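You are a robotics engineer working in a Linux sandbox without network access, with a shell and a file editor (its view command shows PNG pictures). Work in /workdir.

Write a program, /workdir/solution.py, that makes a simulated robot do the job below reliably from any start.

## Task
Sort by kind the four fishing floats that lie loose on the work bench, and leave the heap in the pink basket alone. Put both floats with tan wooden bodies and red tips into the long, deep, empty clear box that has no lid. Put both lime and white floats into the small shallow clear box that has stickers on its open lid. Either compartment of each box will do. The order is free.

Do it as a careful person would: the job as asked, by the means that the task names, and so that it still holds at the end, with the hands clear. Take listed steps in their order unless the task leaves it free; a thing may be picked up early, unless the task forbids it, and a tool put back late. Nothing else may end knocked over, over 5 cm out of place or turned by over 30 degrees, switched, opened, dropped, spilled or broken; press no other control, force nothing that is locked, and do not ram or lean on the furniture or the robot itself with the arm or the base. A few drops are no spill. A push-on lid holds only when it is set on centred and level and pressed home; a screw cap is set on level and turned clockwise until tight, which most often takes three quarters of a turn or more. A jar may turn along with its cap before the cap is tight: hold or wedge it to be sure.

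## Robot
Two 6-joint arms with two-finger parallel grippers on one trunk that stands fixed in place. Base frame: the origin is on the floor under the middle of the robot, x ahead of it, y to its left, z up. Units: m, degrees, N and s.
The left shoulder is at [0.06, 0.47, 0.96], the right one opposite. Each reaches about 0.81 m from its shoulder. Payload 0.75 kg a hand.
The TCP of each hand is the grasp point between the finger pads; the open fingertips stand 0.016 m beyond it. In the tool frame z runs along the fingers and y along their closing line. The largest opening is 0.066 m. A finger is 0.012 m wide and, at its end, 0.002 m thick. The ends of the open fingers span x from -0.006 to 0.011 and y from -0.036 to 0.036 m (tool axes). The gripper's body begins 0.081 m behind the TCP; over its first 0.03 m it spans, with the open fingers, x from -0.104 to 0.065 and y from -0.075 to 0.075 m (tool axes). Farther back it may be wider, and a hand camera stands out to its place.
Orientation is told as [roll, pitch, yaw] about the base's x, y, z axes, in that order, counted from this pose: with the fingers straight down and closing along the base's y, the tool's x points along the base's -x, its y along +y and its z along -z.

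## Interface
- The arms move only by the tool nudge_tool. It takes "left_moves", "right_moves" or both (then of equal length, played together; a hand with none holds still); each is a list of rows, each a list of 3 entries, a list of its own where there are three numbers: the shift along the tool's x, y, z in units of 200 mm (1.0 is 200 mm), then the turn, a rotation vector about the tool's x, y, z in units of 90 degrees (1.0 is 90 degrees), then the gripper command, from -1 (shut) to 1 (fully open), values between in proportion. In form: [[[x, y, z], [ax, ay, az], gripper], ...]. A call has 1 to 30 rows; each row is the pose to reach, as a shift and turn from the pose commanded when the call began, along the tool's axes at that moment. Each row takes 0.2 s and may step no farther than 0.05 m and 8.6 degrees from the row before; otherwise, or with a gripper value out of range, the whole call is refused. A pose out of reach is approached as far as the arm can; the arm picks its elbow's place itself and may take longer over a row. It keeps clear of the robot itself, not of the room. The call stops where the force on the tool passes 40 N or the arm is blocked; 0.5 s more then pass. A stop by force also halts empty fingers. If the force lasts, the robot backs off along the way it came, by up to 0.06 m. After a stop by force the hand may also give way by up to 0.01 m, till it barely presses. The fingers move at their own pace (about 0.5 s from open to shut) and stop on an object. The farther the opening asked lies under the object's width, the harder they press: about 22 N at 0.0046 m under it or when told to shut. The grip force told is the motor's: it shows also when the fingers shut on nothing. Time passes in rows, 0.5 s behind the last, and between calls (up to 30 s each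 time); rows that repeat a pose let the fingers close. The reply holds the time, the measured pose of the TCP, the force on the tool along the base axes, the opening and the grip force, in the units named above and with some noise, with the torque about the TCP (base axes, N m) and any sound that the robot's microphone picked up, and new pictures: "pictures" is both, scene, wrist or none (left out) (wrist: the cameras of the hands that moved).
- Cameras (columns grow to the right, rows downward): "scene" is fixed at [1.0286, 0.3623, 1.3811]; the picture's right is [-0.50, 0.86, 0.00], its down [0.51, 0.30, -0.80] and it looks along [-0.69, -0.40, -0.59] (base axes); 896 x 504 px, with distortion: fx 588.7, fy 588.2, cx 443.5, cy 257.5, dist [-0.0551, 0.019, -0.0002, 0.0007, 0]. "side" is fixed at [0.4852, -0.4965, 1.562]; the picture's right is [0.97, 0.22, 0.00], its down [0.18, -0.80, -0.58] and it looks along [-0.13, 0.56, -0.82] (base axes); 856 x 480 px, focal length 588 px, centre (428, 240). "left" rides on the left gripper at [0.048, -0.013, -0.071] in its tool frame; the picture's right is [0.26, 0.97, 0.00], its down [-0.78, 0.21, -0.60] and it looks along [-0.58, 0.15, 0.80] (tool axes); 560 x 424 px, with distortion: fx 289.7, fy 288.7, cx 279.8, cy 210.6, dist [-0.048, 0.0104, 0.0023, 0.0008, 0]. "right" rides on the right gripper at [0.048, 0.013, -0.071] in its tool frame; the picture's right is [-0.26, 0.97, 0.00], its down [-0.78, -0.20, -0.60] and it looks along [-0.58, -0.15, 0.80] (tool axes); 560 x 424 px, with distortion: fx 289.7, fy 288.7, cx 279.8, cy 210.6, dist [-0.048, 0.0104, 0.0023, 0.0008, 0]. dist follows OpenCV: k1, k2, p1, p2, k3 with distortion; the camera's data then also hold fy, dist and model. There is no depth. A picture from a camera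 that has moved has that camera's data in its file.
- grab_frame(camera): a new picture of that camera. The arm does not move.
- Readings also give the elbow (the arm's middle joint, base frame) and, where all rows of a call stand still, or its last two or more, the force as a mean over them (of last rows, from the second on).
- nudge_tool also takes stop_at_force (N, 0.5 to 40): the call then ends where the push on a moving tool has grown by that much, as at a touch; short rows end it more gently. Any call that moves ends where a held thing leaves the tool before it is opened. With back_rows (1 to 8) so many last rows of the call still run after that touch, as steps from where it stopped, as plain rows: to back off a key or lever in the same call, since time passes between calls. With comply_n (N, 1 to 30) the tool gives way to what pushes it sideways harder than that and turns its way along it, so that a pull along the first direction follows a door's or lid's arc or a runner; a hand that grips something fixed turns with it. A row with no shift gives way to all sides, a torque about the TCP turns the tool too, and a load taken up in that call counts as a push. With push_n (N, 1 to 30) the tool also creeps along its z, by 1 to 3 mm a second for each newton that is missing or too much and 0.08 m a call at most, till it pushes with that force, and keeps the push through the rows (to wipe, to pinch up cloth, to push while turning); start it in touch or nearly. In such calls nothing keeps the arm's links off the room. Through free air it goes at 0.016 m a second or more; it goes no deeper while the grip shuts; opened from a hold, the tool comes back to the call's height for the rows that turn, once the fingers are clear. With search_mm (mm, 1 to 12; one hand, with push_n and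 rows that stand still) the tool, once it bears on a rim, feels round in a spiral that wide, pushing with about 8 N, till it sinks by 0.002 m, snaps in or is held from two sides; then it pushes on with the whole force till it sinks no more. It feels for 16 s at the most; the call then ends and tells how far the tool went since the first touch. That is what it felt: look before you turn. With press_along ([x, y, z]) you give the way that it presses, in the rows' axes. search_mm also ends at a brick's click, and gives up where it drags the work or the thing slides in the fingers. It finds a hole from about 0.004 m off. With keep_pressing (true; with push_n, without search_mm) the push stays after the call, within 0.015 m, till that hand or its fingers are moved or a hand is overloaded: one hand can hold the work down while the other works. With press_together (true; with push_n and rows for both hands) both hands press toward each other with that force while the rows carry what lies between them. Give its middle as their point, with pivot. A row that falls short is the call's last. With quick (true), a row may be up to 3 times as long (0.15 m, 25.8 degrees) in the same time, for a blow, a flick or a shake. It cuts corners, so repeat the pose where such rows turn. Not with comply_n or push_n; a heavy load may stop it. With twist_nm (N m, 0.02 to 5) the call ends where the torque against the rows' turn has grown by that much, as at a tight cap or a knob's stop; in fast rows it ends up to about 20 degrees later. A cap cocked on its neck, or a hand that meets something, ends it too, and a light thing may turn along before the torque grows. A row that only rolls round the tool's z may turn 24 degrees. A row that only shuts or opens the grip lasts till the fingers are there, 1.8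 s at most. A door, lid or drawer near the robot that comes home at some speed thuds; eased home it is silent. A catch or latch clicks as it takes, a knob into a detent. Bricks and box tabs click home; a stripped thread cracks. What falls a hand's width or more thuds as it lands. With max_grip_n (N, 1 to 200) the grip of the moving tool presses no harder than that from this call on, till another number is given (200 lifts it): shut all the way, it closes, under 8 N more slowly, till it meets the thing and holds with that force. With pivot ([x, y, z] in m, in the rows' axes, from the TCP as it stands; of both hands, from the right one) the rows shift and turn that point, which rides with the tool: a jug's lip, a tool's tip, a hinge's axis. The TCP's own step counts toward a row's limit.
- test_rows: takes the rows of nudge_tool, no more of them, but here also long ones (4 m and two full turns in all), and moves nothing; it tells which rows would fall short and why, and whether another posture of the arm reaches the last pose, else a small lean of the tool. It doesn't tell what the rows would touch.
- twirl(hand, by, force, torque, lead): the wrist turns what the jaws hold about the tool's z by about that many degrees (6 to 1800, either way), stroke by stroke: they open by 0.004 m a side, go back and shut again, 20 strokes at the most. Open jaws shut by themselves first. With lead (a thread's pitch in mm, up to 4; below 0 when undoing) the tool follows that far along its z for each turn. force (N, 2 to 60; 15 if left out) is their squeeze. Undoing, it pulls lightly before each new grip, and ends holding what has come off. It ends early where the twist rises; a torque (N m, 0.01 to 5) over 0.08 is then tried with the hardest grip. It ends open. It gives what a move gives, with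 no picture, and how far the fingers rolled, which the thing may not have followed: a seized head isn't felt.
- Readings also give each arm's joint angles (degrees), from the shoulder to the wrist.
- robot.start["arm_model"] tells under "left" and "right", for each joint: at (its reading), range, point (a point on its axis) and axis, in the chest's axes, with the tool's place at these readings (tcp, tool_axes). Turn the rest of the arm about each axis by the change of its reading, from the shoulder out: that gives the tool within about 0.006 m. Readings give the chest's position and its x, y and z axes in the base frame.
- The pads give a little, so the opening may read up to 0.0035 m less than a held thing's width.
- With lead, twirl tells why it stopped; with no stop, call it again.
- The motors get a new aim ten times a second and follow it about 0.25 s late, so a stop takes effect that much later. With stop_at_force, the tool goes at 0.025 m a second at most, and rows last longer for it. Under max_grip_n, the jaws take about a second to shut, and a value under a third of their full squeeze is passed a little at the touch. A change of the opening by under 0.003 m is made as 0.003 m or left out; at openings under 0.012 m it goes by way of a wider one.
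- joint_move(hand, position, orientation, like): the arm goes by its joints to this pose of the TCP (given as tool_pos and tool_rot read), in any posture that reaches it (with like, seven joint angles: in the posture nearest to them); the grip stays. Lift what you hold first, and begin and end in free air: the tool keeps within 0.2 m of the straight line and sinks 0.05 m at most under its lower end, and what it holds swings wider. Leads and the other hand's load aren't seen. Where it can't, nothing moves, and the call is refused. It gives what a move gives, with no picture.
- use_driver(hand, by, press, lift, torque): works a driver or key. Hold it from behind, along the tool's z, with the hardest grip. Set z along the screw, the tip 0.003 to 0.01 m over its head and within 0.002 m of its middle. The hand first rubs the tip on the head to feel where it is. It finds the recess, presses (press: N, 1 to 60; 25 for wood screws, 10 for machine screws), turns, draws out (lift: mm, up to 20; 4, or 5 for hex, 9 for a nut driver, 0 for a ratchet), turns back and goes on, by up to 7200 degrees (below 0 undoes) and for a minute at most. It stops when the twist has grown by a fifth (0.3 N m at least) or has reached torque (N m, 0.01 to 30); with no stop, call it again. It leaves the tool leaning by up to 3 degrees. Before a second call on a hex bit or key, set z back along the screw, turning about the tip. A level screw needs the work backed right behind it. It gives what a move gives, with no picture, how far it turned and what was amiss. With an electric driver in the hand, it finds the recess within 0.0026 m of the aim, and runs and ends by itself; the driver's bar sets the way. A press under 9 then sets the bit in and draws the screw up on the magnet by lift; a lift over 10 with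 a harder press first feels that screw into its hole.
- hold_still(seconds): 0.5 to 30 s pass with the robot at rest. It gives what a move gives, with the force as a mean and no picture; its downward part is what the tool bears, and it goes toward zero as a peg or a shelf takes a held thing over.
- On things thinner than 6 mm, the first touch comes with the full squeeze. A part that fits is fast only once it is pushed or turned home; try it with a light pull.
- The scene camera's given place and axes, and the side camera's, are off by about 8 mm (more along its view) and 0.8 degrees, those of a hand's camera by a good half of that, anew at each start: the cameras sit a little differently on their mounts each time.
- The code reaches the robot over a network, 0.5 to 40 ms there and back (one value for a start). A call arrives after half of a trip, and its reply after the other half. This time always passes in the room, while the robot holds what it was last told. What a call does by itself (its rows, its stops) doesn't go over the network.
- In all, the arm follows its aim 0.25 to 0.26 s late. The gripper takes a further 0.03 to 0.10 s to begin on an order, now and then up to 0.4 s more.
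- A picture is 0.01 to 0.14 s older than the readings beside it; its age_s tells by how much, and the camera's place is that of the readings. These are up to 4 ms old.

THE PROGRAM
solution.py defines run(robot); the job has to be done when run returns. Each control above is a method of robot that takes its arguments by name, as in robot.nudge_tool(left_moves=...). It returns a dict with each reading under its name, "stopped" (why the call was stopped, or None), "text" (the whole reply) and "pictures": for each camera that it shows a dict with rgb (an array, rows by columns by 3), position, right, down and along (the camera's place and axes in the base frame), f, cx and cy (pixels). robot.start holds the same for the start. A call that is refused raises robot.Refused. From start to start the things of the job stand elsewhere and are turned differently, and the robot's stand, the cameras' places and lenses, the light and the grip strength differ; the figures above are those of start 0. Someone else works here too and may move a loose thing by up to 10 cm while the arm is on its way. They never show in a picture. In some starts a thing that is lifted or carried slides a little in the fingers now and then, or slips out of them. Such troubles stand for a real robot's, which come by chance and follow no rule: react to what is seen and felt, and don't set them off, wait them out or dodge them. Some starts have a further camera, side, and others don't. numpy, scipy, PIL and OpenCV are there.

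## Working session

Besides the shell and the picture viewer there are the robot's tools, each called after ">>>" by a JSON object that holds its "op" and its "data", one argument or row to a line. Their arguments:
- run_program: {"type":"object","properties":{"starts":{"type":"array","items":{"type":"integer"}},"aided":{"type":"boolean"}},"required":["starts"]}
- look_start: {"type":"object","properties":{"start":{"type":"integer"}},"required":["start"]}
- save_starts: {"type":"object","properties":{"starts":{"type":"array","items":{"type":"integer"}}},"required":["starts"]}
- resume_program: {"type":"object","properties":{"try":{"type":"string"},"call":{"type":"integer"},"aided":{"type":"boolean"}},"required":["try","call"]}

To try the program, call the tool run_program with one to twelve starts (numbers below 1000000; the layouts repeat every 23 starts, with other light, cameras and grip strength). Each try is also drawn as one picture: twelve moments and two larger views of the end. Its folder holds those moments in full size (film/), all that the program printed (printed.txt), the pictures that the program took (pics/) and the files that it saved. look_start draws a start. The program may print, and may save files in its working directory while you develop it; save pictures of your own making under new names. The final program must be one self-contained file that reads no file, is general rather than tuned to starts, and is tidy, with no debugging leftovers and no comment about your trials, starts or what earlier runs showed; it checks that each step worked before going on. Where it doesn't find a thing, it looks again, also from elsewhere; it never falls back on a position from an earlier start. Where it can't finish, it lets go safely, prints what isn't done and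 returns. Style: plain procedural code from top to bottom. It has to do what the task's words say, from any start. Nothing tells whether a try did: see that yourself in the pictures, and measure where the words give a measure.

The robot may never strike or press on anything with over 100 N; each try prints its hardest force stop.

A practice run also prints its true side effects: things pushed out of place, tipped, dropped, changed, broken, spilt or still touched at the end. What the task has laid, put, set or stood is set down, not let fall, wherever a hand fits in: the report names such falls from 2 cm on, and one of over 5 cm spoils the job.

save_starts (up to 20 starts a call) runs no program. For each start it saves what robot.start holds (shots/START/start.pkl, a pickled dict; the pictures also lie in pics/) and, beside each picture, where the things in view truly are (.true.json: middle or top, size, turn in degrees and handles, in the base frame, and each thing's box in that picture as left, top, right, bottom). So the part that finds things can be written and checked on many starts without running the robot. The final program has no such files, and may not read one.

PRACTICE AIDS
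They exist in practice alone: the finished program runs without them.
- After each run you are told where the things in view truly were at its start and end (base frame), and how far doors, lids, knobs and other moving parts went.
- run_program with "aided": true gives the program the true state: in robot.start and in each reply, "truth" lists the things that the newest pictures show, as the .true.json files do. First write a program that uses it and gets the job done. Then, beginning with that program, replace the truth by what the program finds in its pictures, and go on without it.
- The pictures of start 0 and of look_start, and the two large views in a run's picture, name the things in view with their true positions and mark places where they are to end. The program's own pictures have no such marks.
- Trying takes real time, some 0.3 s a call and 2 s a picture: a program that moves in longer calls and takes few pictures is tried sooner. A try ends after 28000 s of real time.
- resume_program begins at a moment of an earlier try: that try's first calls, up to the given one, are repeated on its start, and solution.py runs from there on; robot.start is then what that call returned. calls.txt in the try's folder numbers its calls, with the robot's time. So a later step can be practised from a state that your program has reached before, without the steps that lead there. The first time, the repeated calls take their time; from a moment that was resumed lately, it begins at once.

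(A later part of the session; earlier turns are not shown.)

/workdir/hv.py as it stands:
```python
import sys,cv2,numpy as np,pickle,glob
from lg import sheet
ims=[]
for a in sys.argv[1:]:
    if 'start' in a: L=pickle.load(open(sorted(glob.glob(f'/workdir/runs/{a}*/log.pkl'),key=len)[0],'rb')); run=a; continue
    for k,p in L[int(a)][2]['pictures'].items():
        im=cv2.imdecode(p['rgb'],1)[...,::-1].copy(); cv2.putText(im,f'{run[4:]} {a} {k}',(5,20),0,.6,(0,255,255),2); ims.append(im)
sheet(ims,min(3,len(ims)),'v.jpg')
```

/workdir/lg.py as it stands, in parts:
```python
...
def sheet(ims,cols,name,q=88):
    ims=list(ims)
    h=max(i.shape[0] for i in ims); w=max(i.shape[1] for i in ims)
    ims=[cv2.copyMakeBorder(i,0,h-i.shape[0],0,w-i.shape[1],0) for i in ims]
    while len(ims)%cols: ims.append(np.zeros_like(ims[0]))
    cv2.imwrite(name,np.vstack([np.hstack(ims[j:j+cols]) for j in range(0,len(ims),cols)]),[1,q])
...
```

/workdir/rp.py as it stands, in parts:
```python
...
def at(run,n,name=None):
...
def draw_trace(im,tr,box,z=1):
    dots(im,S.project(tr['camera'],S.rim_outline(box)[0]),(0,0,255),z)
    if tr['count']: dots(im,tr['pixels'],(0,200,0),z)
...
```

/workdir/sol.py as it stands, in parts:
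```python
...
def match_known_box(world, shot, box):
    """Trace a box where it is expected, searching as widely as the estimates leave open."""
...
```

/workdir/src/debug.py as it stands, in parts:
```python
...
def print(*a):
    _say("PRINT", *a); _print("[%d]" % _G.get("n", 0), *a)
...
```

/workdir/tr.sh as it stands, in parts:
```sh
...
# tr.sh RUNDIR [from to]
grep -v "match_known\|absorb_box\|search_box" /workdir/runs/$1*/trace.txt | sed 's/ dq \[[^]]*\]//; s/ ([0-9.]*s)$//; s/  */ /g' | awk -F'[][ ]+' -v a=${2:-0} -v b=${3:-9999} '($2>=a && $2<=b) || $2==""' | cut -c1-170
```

>>> {"op": "run_program", "data": {
  "starts": [23,25,34,35,36,20],
  "aided": true
}}

```text
start 23: the program ran to its end; ended at 295 s after 150 calls; force stops 0; side effects: none; picture: runs/013_start23/film.png
truly, at the start (base frame, m): wooden float middle [0.609, 0.201, 0.766], turned -57.0 degrees; deep sorting box middle [0.622, 0.085, 0.791], turned -135.0 degrees; wooden float middle [0.513, 0.127, 0.766], turned 22.0 degrees; large lime float middle [0.383, -0.02, 0.767], turned -83.0 degrees; labelled sorting box middle [0.44, -0.168, 0.775], turned -30.0 degrees; large lime float middle [0.325, 0.014, 0.767], turned 9.0 degrees; labelled sorting box lid middle [0.486, -0.088, 0.785], turned to 179.4 degrees (shut 0.0, open 182.0); white jar lid middle [0.654, -0.046, 0.767], turned -135.0 degrees
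truly, at the end (base frame, m): wooden float middle [0.614, 0.053, 0.769], turned -35.0 degrees; deep sorting box middle [0.622, 0.085, 0.791], turned -135.0 degrees; wooden float middle [0.594, 0.04, 0.769], turned 140.0 degrees; large lime float middle [0.469, -0.184, 0.77], turned -121.0 degrees; labelled sorting box middle [0.44, -0.168, 0.775], turned -30.0 degrees; large lime float middle [0.419, -0.153, 0.77], turned 57.0 degrees; dish cloth middle [0.474, -0.575, 0.801], its own corners [[0.465, -0.41, 0.801], [0.312, -0.578, 0.802], [0.481, -0.733, 0.801], [0.633, -0.565, 0.801]], 100% lying open; labelled sorting box lid middle [0.486, -0.088, 0.785], turned to 179.8 degrees (shut 0.0, open 182.0)
truly, parts that move: labelled sorting box lid turns from 0 (shut) to 182 (open) degrees: 179.4 at the start, 179.4 to 179.8 on the way, 179.8 at the end; scale tare button slides from 0 (shut) to 2 (open) mm: -0 at the start, -0 to -0 on the way, -0 at the end; swivel box lid turns from 0 (shut) to 182 (open) degrees: -0 at the start, -0 to -0 on the way, -0 at the end
[50] a lime float is set down in the shallow box
[82] a lime float is set down in the shallow box
[119] a wooden float is set down in the deep box
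[137] setback: the held thing has left the tool
[148] done: both wooden floats lie in the deep box and both lime floats in the shallow box

start 25: the program ran to its end; ended at 325 s after 183 calls; force stops 0; side effects: none; picture: runs/013_start25/film.png
truly, at the start (base frame, m): wooden float middle [0.561, 0.213, 0.766], turned 6.0 degrees; deep sorting box middle [0.622, 0.085, 0.791], turned -135.0 degrees; wooden float middle [0.509, 0.126, 0.766], turned 50.0 degrees; large lime float middle [0.413, 0.096, 0.767], turned -121.0 degrees; labelled sorting box middle [0.496, -0.168, 0.775], turned -106.0 degrees; large lime float middle [0.313, -0.056, 0.767], turned 111.0 degrees; labelled sorting box lid middle [0.584, -0.194, 0.785], turned to 179.5 degrees (shut 0.0, open 182.0); white jar lid middle [0.654, -0.046, 0.767], turned -135.0 degrees; scale tare button middle [0.731, -0.116, 0.779], slid to -0.0 (shut 0.0, open 0.002)
truly, at the end (base frame, m): wooden float middle [0.602, 0.048, 0.769], turned -53.0 degrees; deep sorting box middle [0.622, 0.085, 0.791], turned -135.0 degrees; wooden float middle [0.584, 0.02, 0.769], turned -38.0 degrees; large lime float middle [0.512, -0.131, 0.77], turned 165.0 degrees; labelled sorting box middle [0.496, -0.168, 0.775], turned -106.0 degrees; large lime float middle [0.487, -0.195, 0.77], turned -16.0 degrees; dish cloth middle [0.474, -0.575, 0.801], its own corners [[0.465, -0.41, 0.801], [0.312, -0.578, 0.802], [0.481, -0.733, 0.801], [0.633, -0.565, 0.801]], 100% lying open; labelled sorting box lid middle [0.584, -0.194, 0.785], turned to 179.5 degrees (shut 0.0, open 182.0); test glass middle [0.707, -0.311, 0.822], turned -135.0 degrees
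truly, parts that move: labelled sorting box lid turns from 0 (shut) to 182 (open) degrees: 179.5 at the start, 179.5 to 179.5 on the way, 179.5 at the end; scale tare button slides from 0 (shut) to 2 (open) mm: -0 at the start, -0 to -0 on the way, -0 at the end; swivel box lid turns from 0 (shut) to 182 (open) degrees: -0 at the start, -0 to -0 on the way, -0 at the end
[50] a lime float is set down in the shallow box
[84] a wooden float is set down in the deep box
[120] a wooden float is set down in the deep box
[139] setback: the held thing has left the tool
[173] a lime float is set down in the shallow box
[181] done: both wooden floats lie in the deep box and both lime floats in the shallow box

start 34: the program ran to its end; ended at 1024 s after 346 calls; force stops 0; side effects: none; picture: runs/013_start34/film.png
truly, at the start (base frame, m): wooden float middle [0.635, 0.233, 0.766], turned 94.0 degrees; deep sorting box middle [0.622, 0.085, 0.791], turned -135.0 degrees; wooden float middle [0.5, 0.162, 0.766], turned -102.0 degrees; large lime float middle [0.441, 0.085, 0.767], turned -147.0 degrees; labelled sorting box middle [0.51, -0.178, 0.775], turned 89.0 degrees; large lime float middle [0.353, -0.011, 0.767], turned -11.0 degrees; labelled sorting box lid middle [0.418, -0.176, 0.785], turned to 179.5 degrees (shut 0.0, open 182.0); white jar lid middle [0.654, -0.046, 0.767], turned -135.0 degrees; scale tare button middle [0.731, -0.116, 0.779], slid to -0.0 (shut 0.0, open 0.002)
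truly, at the end (base frame, m): wooden float middle [0.635, 0.233, 0.766], turned 94.0 degrees; deep sorting box middle [0.622, 0.085, 0.791], turned -135.0 degrees; wooden float middle [0.5, 0.162, 0.766], turned -102.0 degrees; large lime float middle [0.501, -0.15, 0.77], turned -116.0 degrees; labelled sorting box middle [0.51, -0.178, 0.775], turned 89.0 degrees; large lime float middle [0.517, -0.213, 0.77], turned -1.0 degrees; dish cloth middle [0.474, -0.575, 0.801], its own corners [[0.465, -0.41, 0.801], [0.312, -0.578, 0.802], [0.481, -0.733, 0.801], [0.633, -0.565, 0.801]], 100% lying open; labelled sorting box lid middle [0.418, -0.176, 0.785], turned to 179.6 degrees (shut 0.0, open 182.0); test glass middle [0.707, -0.311, 0.822], turned -135.0 degrees
truly, parts that move: labelled sorting box lid turns from 0 (shut) to 182 (open) degrees: 179.5 at the start, 179.5 to 179.6 on the way, 179.6 at the end; scale tare button slides from 0 (shut) to 2 (open) mm: -0 at the start, -0 to -0 on the way, -0 at the end; swivel box lid turns from 0 (shut) to 182 (open) degrees: -0 at the start, -0 to -0 on the way, -0 at the end; top right small parts cabinet drawer slides from 0 (shut) to 117 (open) mm: 0 at the start, 0 to 0 on the way, 0 at the end; middle right small parts cabinet drawer slides from 0 (shut) to 117 (open) mm: 0 at the start, 0 to 0 on the way, 0 at the end
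[51] a lime float is set down in the shallow box
[60] setback: the wooden float has moved
[67] setback: the wooden float isn't where it was
[75] setback: the wooden float has moved
[109] a lime float is set down in the shallow box
[117] setback: the wooden float has moved
[127] setback: the wooden float has moved
[145] setback: the fingers have landed on something
[155] setback: the wooden float has moved
[171] setback: the fingers have landed on something
[181] setback: the wooden float has moved
[191] setback: the wooden float has moved
[206] setback: the fingers have landed on something
[222] setback: the wooden float keeps moving
[236] setback: the wooden float keeps moving
[250] setback: the wooden float keeps moving
[270] setback: the fingers have landed on something
[286] setback: the fingers have landed on something
[302] setback: the wooden float keeps moving
[317] setback: the wooden float keeps moving
[329] setback: the fingers have landed on something
[343] setback: the wooden float has moved
[346] not done: 2 of the wooden floats not seen in the deep box

start 35: the program ran to its end; ended at 323 s after 184 calls; force stops 0; side effects: none; picture: runs/013_start35/film.png
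truly, at the start (base frame, m): wooden float middle [0.592, 0.21, 0.766], turned -21.0 degrees; deep sorting box middle [0.638, 0.107, 0.791], turned 41.0 degrees; wooden float middle [0.532, 0.195, 0.766], turned 90.0 degrees; large lime float middle [0.368, 0.001, 0.767], turned 43.0 degrees; labelled sorting box middle [0.456, -0.175, 0.775], turned -77.0 degrees; large lime float middle [0.277, -0.011, 0.767], turned -137.0 degrees; labelled sorting box lid middle [0.545, -0.153, 0.785], turned to 179.5 degrees (shut 0.0, open 182.0)
truly, at the end (base frame, m): wooden float middle [0.6, 0.056, 0.769], turned 120.0 degrees; deep sorting box middle [0.638, 0.109, 0.791], turned 41.0 degrees; wooden float middle [0.62, 0.071, 0.769], turned 130.0 degrees; large lime float middle [0.466, -0.213, 0.77], turned 50.0 degrees; labelled sorting box middle [0.458, -0.172, 0.775], turned -77.0 degrees; large lime float middle [0.445, -0.145, 0.77], turned 132.0 degrees; dish cloth middle [0.474, -0.575, 0.801], its own corners [[0.465, -0.41, 0.801], [0.312, -0.578, 0.802], [0.481, -0.733, 0.801], [0.633, -0.565, 0.801]], 100% lying open; labelled sorting box lid middle [0.548, -0.151, 0.785], turned to 179.6 degrees (shut 0.0, open 182.0); test glass middle [0.707, -0.311, 0.822], turned -135.0 degrees
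truly, parts that move: labelled sorting box lid turns from 0 (shut) to 182 (open) degrees: 179.5 at the start, 179.5 to 179.6 on the way, 179.6 at the end; scale tare button slides from 0 (shut) to 2 (open) mm: -0 at the start, -0 to -0 on the way, -0 at the end; swivel box lid turns from 0 (shut) to 182 (open) degrees: -0 at the start, -0 to -0 on the way, -0 at the end
[51] a lime float is set down in the shallow box
[86] a wooden float is set down in the deep box
[117] a lime float is set down in the shallow box
[136] setback: the held thing has left the tool
[174] a wooden float is set down in the deep box
[182] done: both wooden floats lie in the deep box and both lime floats in the shallow box

start 36: the program ran to its end; ended at 333 s after 183 calls; force stops 0; side effects: none; picture: runs/013_start36/film.png
truly, at the start (base frame, m): wooden float middle [0.573, 0.226, 0.766], turned 38.0 degrees; deep sorting box middle [0.622, 0.085, 0.791], turned -135.0 degrees; wooden float middle [0.555, 0.148, 0.766], turned 0.0 degrees; large lime float middle [0.444, 0.048, 0.767], turned 65.0 degrees; labelled sorting box middle [0.543, -0.179, 0.775], turned 1.0 degrees; large lime float middle [0.274, -0.035, 0.767], turned -42.0 degrees; labelled sorting box lid middle [0.542, -0.087, 0.785], turned to 179.5 degrees (shut 0.0, open 182.0); white jar lid middle [0.654, -0.046, 0.767], turned -135.0 degrees
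truly, at the end (base frame, m): wooden float middle [0.59, 0.034, 0.769], turned -31.0 degrees; deep sorting box middle [0.622, 0.085, 0.791], turned -135.0 degrees; wooden float middle [0.597, 0.045, 0.769], turned -41.0 degrees; large lime float middle [0.508, -0.182, 0.77], turned 89.0 degrees; labelled sorting box middle [0.543, -0.179, 0.775], turned 1.0 degrees; large lime float middle [0.579, -0.179, 0.77], turned -150.0 degrees; dish cloth middle [0.474, -0.575, 0.801], its own corners [[0.465, -0.41, 0.801], [0.312, -0.577, 0.802], [0.481, -0.733, 0.801], [0.634, -0.565, 0.801]], 100% lying open; labelled sorting box lid middle [0.542, -0.087, 0.785], turned to 180.0 degrees (shut 0.0, open 182.0); test glass middle [0.707, -0.311, 0.822], turned -135.0 degrees
truly, parts that move: labelled sorting box lid turns from 0 (shut) to 182 (open) degrees: 179.5 at the start, 179.5 to 180 on the way, 180 at the end; scale tare button slides from 0 (shut) to 2 (open) mm: -0 at the start, -0 to -0 on the way, -0 at the end; swivel box lid turns from 0 (shut) to 182 (open) degrees: -0 at the start, -0 to -0 on the way, -0 at the end; top right small parts cabinet drawer slides from 0 (shut) to 117 (open) mm: 0 at the start, 0 to 0 on the way, 0 at the end
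[50] a lime float is set down in the shallow box
[86] a wooden float is set down in the deep box
[121] a wooden float is set down in the deep box
[140] setback: the held thing has left the tool
[173] a lime float is set down in the shallow box
[181] done: both wooden floats lie in the deep box and both lime floats in the shallow box

start 20: the program ran to its end; ended at 302 s after 154 calls; force stops 0; side effects: none; picture: runs/013_start20/film.png
truly, at the start (base frame, m): wooden float middle [0.541, 0.213, 0.766], turned -134.0 degrees; deep sorting box middle [0.622, 0.085, 0.791], turned -135.0 degrees; wooden float middle [0.504, 0.215, 0.766], turned -140.0 degrees; large lime float middle [0.435, 0.064, 0.767], turned 41.0 degrees; labelled sorting box middle [0.5, -0.138, 0.775], turned 10.0 degrees; large lime float middle [0.397, -0.029, 0.767], turned -140.0 degrees; labelled sorting box lid middle [0.483, -0.048, 0.785], turned to 179.5 degrees (shut 0.0, open 182.0); white jar lid middle [0.654, -0.046, 0.767], turned -135.0 degrees
truly, at the end (base frame, m): wooden float middle [0.611, 0.053, 0.769], turned 134.0 degrees; deep sorting box middle [0.622, 0.085, 0.791], turned -135.0 degrees; wooden float middle [0.593, 0.033, 0.769], turned -70.0 degrees; large lime float middle [0.492, -0.065, 0.793], turned -9.0 degrees; labelled sorting box middle [0.5, -0.138, 0.775], turned 10.0 degrees; large lime float middle [0.474, -0.147, 0.77], turned 44.0 degrees; dish cloth middle [0.474, -0.575, 0.801], its own corners [[0.465, -0.41, 0.801], [0.312, -0.578, 0.802], [0.481, -0.733, 0.801], [0.633, -0.565, 0.801]], 100% lying open; labelled sorting box lid middle [0.483, -0.048, 0.785], turned to 179.7 degrees (shut 0.0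, open 182.0); test glass middle [0.707, -0.311, 0.822], turned -135.0 degrees
truly, parts that move: labelled sorting box lid turns from 0 (shut) to 182 (open) degrees: 179.5 at the start, 179.5 to 179.7 on the way, 179.7 at the end; scale tare button slides from 0 (shut) to 2 (open) mm: -0 at the start, -0 to -0 on the way, -0 at the end; swivel box lid turns from 0 (shut) to 182 (open) degrees: -0 at the start, -0 to -0 on the way, -0 at the end
[57] a wooden float is set down in the deep box
[93] a wooden float is set down in the deep box
[125] a lime float is set down in the shallow box
[143] setback: the held thing has left the tool
[147] setback: no hand fits at the lime float or at its box
[148] setback: no hand fits at the lime float or at its box
[149] setback: no hand fits at the lime float or at its box
[150] setback: no hand fits at the lime float or at its box
[151] setback: no hand fits at the lime float or at its box
[152] setback: no hand fits at the lime float or at its box
[152] not done: 1 of the lime floats not seen in the shallow box
```

```bash
cd /workdir && sed 's/ dq \[[^]]*\]//; s/ ([0-9.]*s)$//; s/  */ /g' runs/013_start34/trace.txt | awk -F'[][ ]+' '($2<=21) || ($2>=52 && $2<=76)' | cut -c1-190; tail -3 runs/013_start34/trace.txt
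```

```text
[ 0 0.0] TRUTH wooden float [0.635, 0.233, 0.766] 94.0 4
[ 0 0.0] TRUTH deep sorting box [0.622, 0.085, 0.791] -135.0 0
[ 0 0.0] TRUTH wooden float [0.5, 0.162, 0.766] -102.0 4
[ 0 0.0] TRUTH large lime float [0.441, 0.085, 0.767] -147.0 4
[ 0 0.0] TRUTH labelled sorting box [0.51, -0.178, 0.775] 89.0 0
[ 0 0.0] TRUTH large lime float [0.353, -0.011, 0.767] -11.0 4
[ 3 5.7] drive left n17 at [330. 420. 999.] err [ 0.3 -0. -1.1] F [-10.4, 3.3, -4.7] w 0.0659
[ 4 9.7] drive right n16 at [ 312. -400. 1000.] err [ 1.8 -0.2 0.3] F [12.6, 4.9, 5.3] w 0.0659
[ 5 9.7] search_box scene deep 62/62 0.96 [607. 72. 45.]
[ 5 9.7] absorb_box deep NEW [613.3 78.3 45.4] play [-0. -0. -0. 0. -0. 0.]
[ 5 9.7] search_box scene shallow 63/65 0.99 [ 501. -187. 89.]
[ 5 9.7] absorb_box shallow NEW [ 501.4 -189.7 89. ] play [-0. 0. -0. -0. -0. -0.]
[ 6 16.4] drive left n16 at [491. 164. 981.] err [ 0.2 -0.1 -1.4] F [-19.2, 15.1, -7.6] w 0.0659
[ 8 20.0] TRUTH swivel box [0.932, 0.06, 0.777] -132.0 0
[ 8 20.0] drive left n14 at [575. 199. 942.] err [ 0.8 -0. -0.5] F [-9.2, 3.5, 0.5] w 0.0659
[ 11 26.8] drive left n27 at [491. 71. 912.] err [ 0.7 0.1 -0.5] F [-15.1, 14.6, -2.9] w 0.0659
[ 12 26.8] calibrate_mount True [ 2.6 2.2 -6.4 -0.1 0.1 -0.3]
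[ 12 26.8] match_known_box left deep 43/53 x10 0.23
[ 12 26.8] search_box left deep 31/54 0.48 [625. 99. 45.]
[ 12 26.8] absorb_box deep [621.5 75.2 45.4] play [-0. -0. 0. -0. -0. -0.]
[ 12 26.8] match_known_box left shallow 0/9 x0 0.00
[ 12 26.8] match_known_box left deep 34/54 x4 0.17
[ 12 26.8] search_box left deep 24/54 0.24 [696. 90. 136.]
[ 12 26.8] absorb_box deep [622.3 73.9 45.4] play [-0.5 0.1 0.4 -0.2 -0. -0.1]
[ 12 26.8] match_known_box left shallow 10/24 x1 0.11
[ 12 26.8] search_box left shallow 40/52 0.59 [ 513. -268. 179.]
[ 12 26.8] absorb_box shallow NEW [ 505.7 -268.9 178.7] play [-0.5 0.1 0.5 -0.2 0. -0.1]
[ 12 26.8] match_known_box left deep 35/62 x5 0.23
[ 12 26.8] search_box left deep 32/55 0.49 [658. 55. 49.]
[ 12 26.8] match_known_box left shallow 0/0 x0 0.00
[ 12 26.8] calibrate left [ 0.1 -0.8 -0.5 4. -4.8 -2. -5.4 0.7 2.2 3. 1.8 -6.1 -0.3 -0.2 -0.4]
[ 13 35.8] drive left n21 at [ 330. 419. 1002.] err [ 0.4 -1.1 1.5] F [12.8, -3.1, 0.9] w 0.0659
[ 14 37.8] drive right n6 at [ 378. -326. 989.] err [-0.4 0.3 -1.3] F [-14.1, -6.2, -4.5] w 0.0659
[ 16 41.6] drive right n15 at [ 416. -226. 959.] err [ 0.4 -0.2 -1.1] F [-15.7, -10.7, -5.0] w 0.0659
[ 19 48.5] drive right n28 at [ 479. -365. 929.] err [ 0.7 -0.2 -0.6] F [-15.9, -2.5, -1.9] w 0.0659
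[ 20 48.5] calibrate_mount True [-4.8 -3.3 0.6 -0.1 -0. -0.1]
[ 20 48.5] match_known_box right deep 17/50 x6 0.11
[ 20 48.5] search_box right deep 26/61 0.30 [624. -84. 45.]
[ 20 48.5] match_known_box right shallow 25/59 x12 0.31
[ 20 48.5] search_box right shallow 40/41 0.63 [ 514. -165. 88.]
[ 20 48.5] absorb_box shallow NEW [ 514.4 -187.5 89.5] play [-0. 0. 0. -0. -0. 0.]
[ 20 48.5] match_known_box right deep 0/0 x0 0.00
[ 20 48.5] match_known_box right shallow 35/36 x13 0.49
[ 20 48.5] absorb_box shallow [ 512.4 -184.2 89.8] play [ 0.1 0.1 -0.2 0. 0. 0.1]
[ 20 48.5] match_known_box right deep 34/37 x14 0.55
[ 20 48.5] absorb_box deep [620.5 75.2 45.4] play [ 0. -0. 0. 0. 0.1 -0. ]
[ 20 48.5] match_known_box right shallow 49/49 x20 0.75
[ 20 48.5] absorb_box shallow [ 507.3 -187.1 88.5] play [ 0.6 0. -0.1 -0. -0. -0.1]
[ 20 48.5] calibrate right [ 0.1 0.2 -0.3 -2.5 1.5 0.3 -2.4 -1.2 0.4 -4.8 -3.3 0.6 -0.1 0. -0.1]
[ 20 48.5] match_known_box scene deep 62/62 x24 0.96
[ 20 48.5] absorb_box deep [622. 76.3 45.3] play [ 0. 0. 0. 0. -0. -0.]
[ 20 48.5] match_known_box scene shallow 63/65 x28 0.99
[ 20 48.5] absorb_box shallow [ 507.1 -186.9 88.8] play [ 0. 0. -0. 0. -0. -0.]
[ 20 48.5] see_floats scene wooden [632.4 223.3 766.4] 94 L0.87 S0.6 | lime [441. 77.1 766.4] 214 L0.88 S0.6 | lime [346.5 -20.8 766.4] 346 L0.89 S0.6 | wooden [497.1 153.2 766.4] 257 L0.85 
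[ 20 48.5] plan_transfer right g 0.1 [ 1. 0. 1. 30.] r 2.0 shallow [-31. -2. -2. -33. -3. 6.] fall 6
[ 52 105.1] drive right n11 at [ 311. -399. 1001.] err [1. 0.8 0.6] F [12.6, 5.5, 2.4] w 0.0659
[ 53 105.1] match_known_box scene deep 62/62 x24 0.96
[ 53 105.1] absorb_box deep [621.2 77.3 45.1] play [ 0. -0. 0. 0. -0. -0.]
[ 53 105.1] match_known_box scene shallow 63/65 x28 0.99
[ 53 105.1] absorb_box shallow [ 507.4 -187.3 88.7] play [ 0. -0. 0. 0. -0. -0.]
[ 53 105.1] see_floats scene wooden [633.5 223.2 766.4] 94 L0.87 S0.6 | lime [ 510.8 -223.4 769.4] -3 L0.91 S0.7 | lime [441.8 77.5 766.4] 215 L0.87 S0.6 | wooden [498. 153.3 766.4] 257 L0.8
[ 53 105.1] plan_transfer left g 0.1 [ 0. 0. 0. 33.] r 7.3 deep [ -3. -3. 36. -61. -17. 1.] fall 12
[ 54 114.2] drive left n17 at [507. 192. 905.] err [ 0.7 0.6 -1.5] F [-19.7, 13.1, -1.6] w 0.0659
[ 55 114.2] match_known_box left deep 1/34 x0 0.01
[ 55 114.2] search_box left deep 11/31 0.25 [626. -67. 129.]
[ 55 114.2] match_known_box left shallow 17/65 x6 0.06
[ 55 114.2] search_box left shallow 25/65 0.43 [ 412. -349. -5.]
[ 55 114.2] see_floats left wooden [657.5 201.1 766.4] 95 L0.80 S0.7 | lime [449.9 42.4 766.4] 211 L0.84 S0.9 | wooden [512.1 127.2 766.4] 258 L0.75 S0.7
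[ 55 114.2] plan_transfer left g 0.3 [-0. -1. 6. 29.] r 7.9 deep [ -4. -3. 36. -59. -18. 1.] fall 13
[ 57 130.9] drive left n42 at [498. 107. 909.] err [ 1.7 -1.2 -0.5] F [-19.8, 17.1, -3.3] w 0.0659
[ 58 130.9] match_known_box left deep 13/15 x5 0.09
[ 58 130.9] absorb_box deep [622.2 76.2 45.3] play [-0.7 -0.1 -0.4 -0. 0.2 -0.1]
[ 58 130.9] match_known_box left shallow 0/0 x0 0.00
[ 58 130.9] see_floats left lime [445.5 57.3 766.4] 213 L0.92 S1.0 | wooden [505.4 135.9 766.4] 258 L0.88 S0.8
[ 58 130.9] plan_grasp left g 0.2 [-0. -1. 5. 29.]
[ 59 134.3] drive left n11 at [507. 142. 813.] err [ 0.9 1.6 -0.8] F [-12.8, 8.0, 2.4] w 0.0290
[ 60 134.3] match_known_box left deep 0/0 x0 -0.01
[ 60 134.3] match_known_box left shallow 0/0 x0 0.00
[ 60 134.3] see_floats left wooden [504.2 142.6 766.4] 258 L0.86 S0.9
[ 60 134.3] PRINT setback: the wooden float has moved
[ 61 136.7] drive left n7 at [508. 142. 871.] err [ 0.6 -0.7 1.3] F [-2.5, 1.8, -9.1] w 0.0290
[ 62 138.0] set_fingers left 0.066 -> 0.0659 0.1N z 872.0
[ 64 144.5] drive left n26 at [ 331. 420. 1001.] err [ 0.6 -0.3 0.7] F [11.8, -2.8, 0.8] w 0.0659
[ 65 144.5] match_known_box scene deep 62/62 x24 0.96
[ 65 144.5] absorb_box deep [622.2 76.3 45.3] play [ 0. -0. 0. 0. -0. 0.]
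[ 65 144.5] match_known_box scene shallow 63/65 x28 0.99
[ 65 144.5] absorb_box shallow [ 508.5 -188.6 88.8] play [ 0. 0. 0. 0. -0. -0.]
[ 65 144.5] see_floats scene wooden [634. 222.2 766.4] 94 L0.87 S0.6 | lime [ 511.8 -224.7 769.4] -3 L0.91 S0.7 | lime [442.5 76.1 766.4] 214 L0.87 S0.6 | wooden [498.5 152.2 766.4] 258 L0.8
[ 65 144.5] plan_transfer left g 2.7 [ 16. 0. -30. 33.] r 11.0 deep [ -6. 1. 34. -58. -14. 7.] fall 8
[ 66 163.7] drive left n18 at [598. 321. 870.] err [-0.2 0.6 -0.5] F [-18.7, 1.0, 1.5] w 0.0659
[ 67 163.7] match_known_box left deep 0/44 x0 0.07
[ 67 163.7] search_box left deep 22/55 0.14 [609. 217. 137.]
[ 67 163.7] match_known_box left shallow 0/0 x0 0.01
[ 67 163.7] see_floats left 
[ 67 163.7] PRINT setback: the wooden float isn't where it was
[ 68 169.2] drive left n18 at [ 331. 419. 1001.] err [ 0.6 -0.6 1.1] F [13.7, -1.8, 1.1] w 0.0659
[ 69 169.2] match_known_box scene deep 62/62 x24 0.96
[ 69 169.2] absorb_box deep [622.1 76.3 45.2] play [ 0. -0. -0. 0. -0. 0.]
[ 69 169.2] match_known_box scene shallow 63/65 x28 0.99
[ 69 169.2] absorb_box shallow [ 508.5 -188.6 88.8] play [ 0. 0. 0. 0. -0. -0.]
[ 69 169.2] see_floats scene wooden [634. 222.3 766.4] 94 L0.87 S0.6 | lime [ 512. -224.7 769.4] 357 L0.91 S0.7 | lime [442.8 76.1 766.4] 214 L0.87 S0.6 | wooden [498.7 152.1 766.4] 257 L0.8
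[ 69 169.2] plan_transfer left g 0.1 [ 0. 0. 0. 33.] r 8.4 deep [ -4. -2. 36. -60. -17. 1.] fall 11
[ 70 178.5] drive left n17 at [507. 191. 907.] err [0.4 0.4 0.2] F [-18.9, 13.2, -2.5] w 0.0659
[ 71 178.5] match_known_box left deep 4/34 x1 0.07
[ 71 178.5] search_box left deep 29/53 0.23 [524. 155. 45.]
[ 71 178.5] match_known_box left shallow 15/65 x7 0.10
[ 71 178.5] search_box left shallow 27/65 0.48 [ 412. -348. -5.]
[ 71 178.5] see_floats left lime [450.3 42.7 766.4] 211 L0.85 S0.9 | wooden [655.8 198.5 766.4] 94 L0.80 S0.7 | wooden [511.4 125.8 766.4] 259 L0.77 S0.7
[ 71 178.5] plan_transfer left g 0.2 [ 2. 0. -10. 29.] r 8.7 deep [ -4. -3. 36. -59. -16. 4.] fall 10
[ 72 186.1] drive left n4 at [522. 188. 897.] err [ 0.9 0.1 -0.1] F [5.0, -3.6, 4.9] w 0.0659
[ 73 186.1] match_known_box left deep 1/40 x0 0.03
[ 73 186.1] search_box left deep 13/43 0.27 [626. -75. 129.]
[ 73 186.1] match_known_box left shallow 12/65 x4 0.07
[ 73 186.1] search_box left shallow 32/65 0.53 [ 412. -348. -9.]
[ 73 186.1] see_floats left wooden [658.5 201.8 766.4] 95 L0.78 S0.7 | wooden [513. 125.9 766.4] 259 L0.74 S0.7 | lime [452.8 41.7 766.4] 211 L0.82 S0.7
[ 73 186.1] plan_grasp left g 0.2 [ 3. 0. -10. 29.]
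[ 74 191.4] drive left n12 at [513. 124. 816.] err [-0.1 -0.3 0.4] F [4.5, -4.0, 4.8] w 0.0293
[ 75 191.4] match_known_box left deep 0/9 x0 -0.00
[ 75 191.4] match_known_box left shallow 12/49 x5 0.10
[ 75 191.4] search_box left shallow 16/65 0.30 [ 526. -292. -177.]
[ 75 191.4] see_floats left wooden [505. 136.5 766.4] 259 L0.75 S0.8
[ 75 191.4] PRINT setback: the wooden float has moved
[ 76 194.5] drive left n7 at [512. 123. 872.] err [-0.8 -0.4 1.9] F [-1.9, 2.1, -7.8] w 0.0293
[346 1023.5] left [ 0.1 -0.3 -0.7  4.5 -4.4 -2.9 -4.8  4.1  6.2  3.1  0.2 -5.5 -1.2 -0.5 -0.8]
[346 1023.5] right [ 0.3  0.4 -0.2 -2.3  1.3  0.1 -0.7 -4.7  2.6 -4.9 -3.   0.5  0.1  0.1 -0. ]
[346 1023.5] cpu 342
```

```bash
cd /workdir && export OMP_NUM_THREADS=1 && grep -n "grab_frame" runs/013_start34/calls.txt | head -8; python hv.py 013_start34 7 9 12 15 17 20; cat lg.py
```

```text
5:5 9.7 s grab_frame
7:7 16.4 s grab_frame
9:9 20.1 s grab_frame
12:12 26.8 s grab_frame
15:15 37.8 s grab_frame
17:17 41.6 s grab_frame
20:20 48.5 s grab_frame
23:23 63.6 s grab_frame
import pickle,numpy as np,cv2,glob,sys
def log(run):
    return pickle.load(open(sorted(glob.glob(f"/workdir/runs/{run}*/log.pkl"),key=len)[0],"rb"))
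def sheet(ims,cols,name,q=88):
    ims=list(ims)
    h=max(i.shape[0] for i in ims); w=max(i.shape[1] for i in ims)
    ims=[cv2.copyMakeBorder(i,0,h-i.shape[0],0,w-i.shape[1],0) for i in ims]
    while len(ims)%cols: ims.append(np.zeros_like(ims[0]))
    cv2.imwrite(name,np.vstack([np.hstack(ims[j:j+cols]) for j in range(0,len(ims),cols)]),[1,q])
from scipy.spatial.transform import Rotation as Rot
R0=np.diag([-1.,1.,-1.])
def pose(h,r):
    return np.array(r[h+'_tool_pos']),Rot.from_euler('xyz',r[h+'_tool_rot'],degrees=True).as_matrix()@R0
def proj(p,X):
    A=np.array([p['right'],p['down'],p['along']]); c=(np.asarray(X)-p['position'])@A.T
    x=c[...,0]/c[...,2]; y=c[...,1]/c[...,2]
    k1,k2,p1,p2,k3=p.get('dist',np.zeros(5)); r2=x*x+y*y; s=1+r2*(k1+r2*(k2+r2*k3))
    return np.stack([p['f']*(x*s+2*p1*x*y+p2*(r2+2*x*x))+p['cx'],p.get('fy',p['f'])*(y*s+p1*(r2+2*y*y)+2*p2*x*y)+p['cy']],-1)
```

View /workdir/v.jpg

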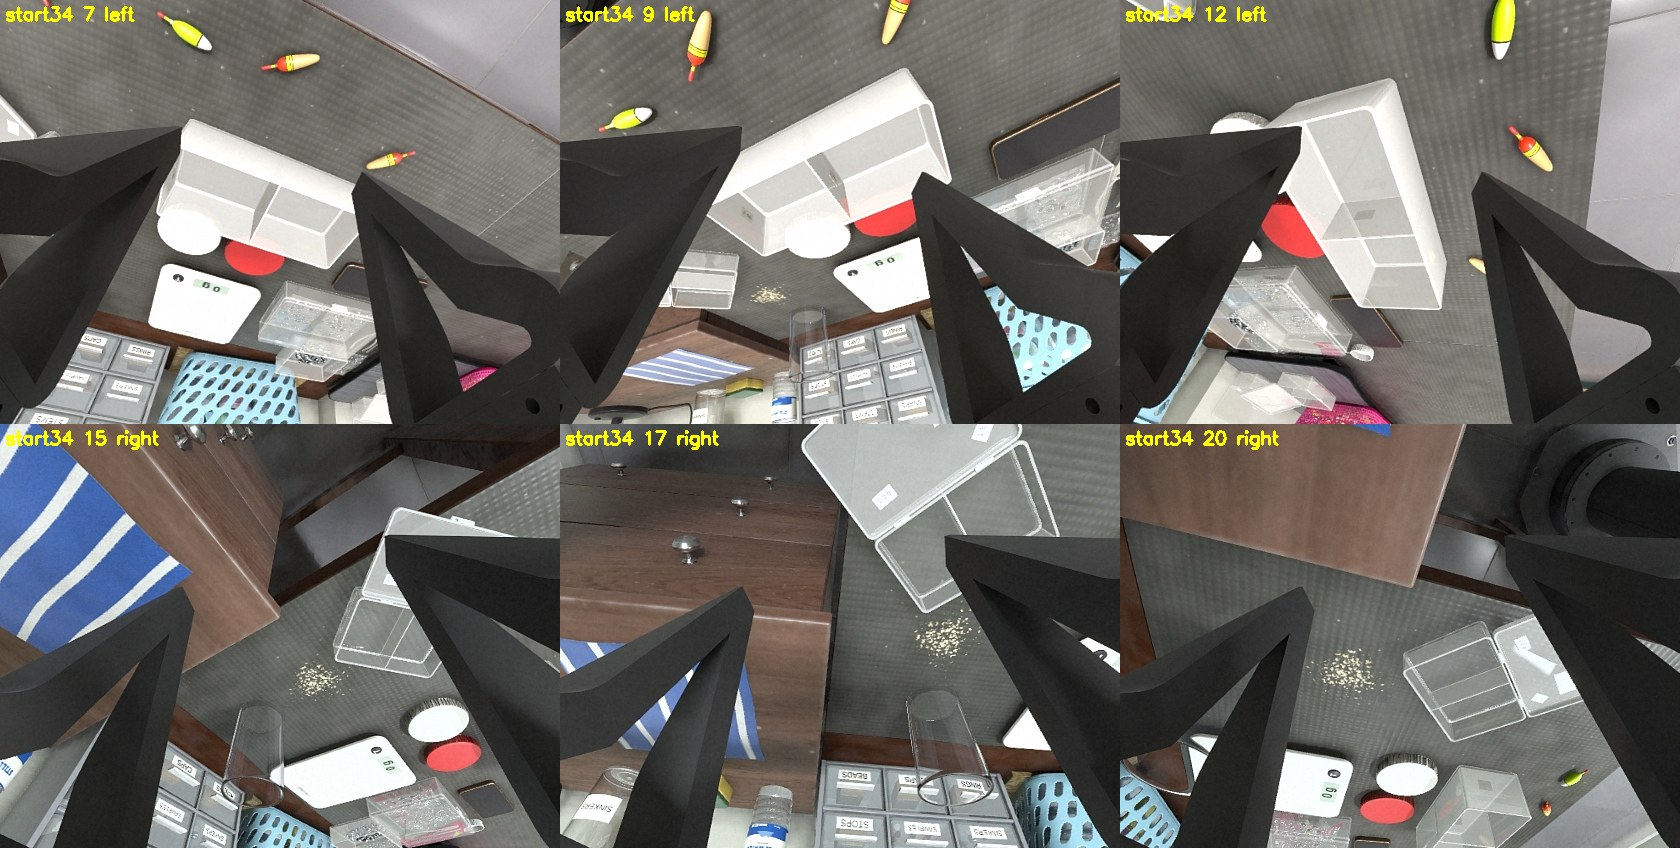

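```bash
cd /workdir && export OMP_NUM_THREADS=1 && cat > t32.py <<'E'
import rp,sol as S,cv2,numpy as np
from lg import sheet
ims=[]
for n,(x0,y0) in ((7,(130,90)),(9,(130,50)),(12,(110,70))):
    w,shot,im=rp.at('013_start34',n)
    tr=S.match_known_box(w,shot,'deep'); z=2
    c=cv2.resize(im,None,fx=z,fy=z,interpolation=cv2.INTER_CUBIC)
    g=cv2.resize(shot['grey'],None,fx=z,fy=z,interpolation=cv2.INTER_CUBIC); g=cv2.cvtColor(np.clip((g-170)*3,0,255).astype(np.uint8),cv2.COLOR_GRAY2BGR)
    rp.draw_trace(c,tr,'deep',z); print(n,tr['count'],tr['expected'],tr['score'])
    ims+=[c[y0*z:(y0+250)*z,x0*z:(x0+280)*z],g[y0*z:(y0+250)*z,x0*z:(x0+280)*z]]
    if n==9:
        print(shot['grey'][100:150,300].round()); print(shot['grey'][170:230,330].round()); print(shot['grey'][100,340:390].round())
sheet(ims[::2]+ims[1::2],3,'v.jpg')
E
python t32.py
```

```text
7 39 55 0.21097844175022581
9 34 48 0.22210517689793208
[236. 238. 240. 240. 241. 244. 246. 246. 248. 250. 250. 250. 251. 252. 253. 253. 253. 253. 254. 255. 255. 255. 254. 254. 254. 255. 255. 255. 255. 254. 255. 254. 254. 246. 220. 209. 210. 212. 212. 214. 213. 212. 214.
 215. 215. 215. 215. 214. 213. 212.]
[238. 238. 239. 239. 238. 238. 239. 239. 238. 239. 240. 240. 239. 239. 238. 239. 239. 237. 237. 239. 242. 245. 246. 247. 247. 247. 247. 247. 247. 247. 247. 248. 246. 246. 251. 250. 229. 169. 136. 134. 135. 136. 135.
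 134. 135. 135. 136. 137. 137. 136. 136. 135. 135. 136. 136. 136. 135. 134. 133. 132.]
[254. 254. 253. 254. 253. 253. 255. 255. 255. 255. 255. 255. 254. 254. 254. 254. 255. 255. 255. 255. 255. 254. 254. 254. 253. 250. 247. 247. 232. 183. 126. 103. 102. 101.  99. 101. 105. 107. 105. 104. 101. 101. 100.
 101. 100.  98.  98. 101. 101. 101.]
12 41 62 0.4243712243826493
```

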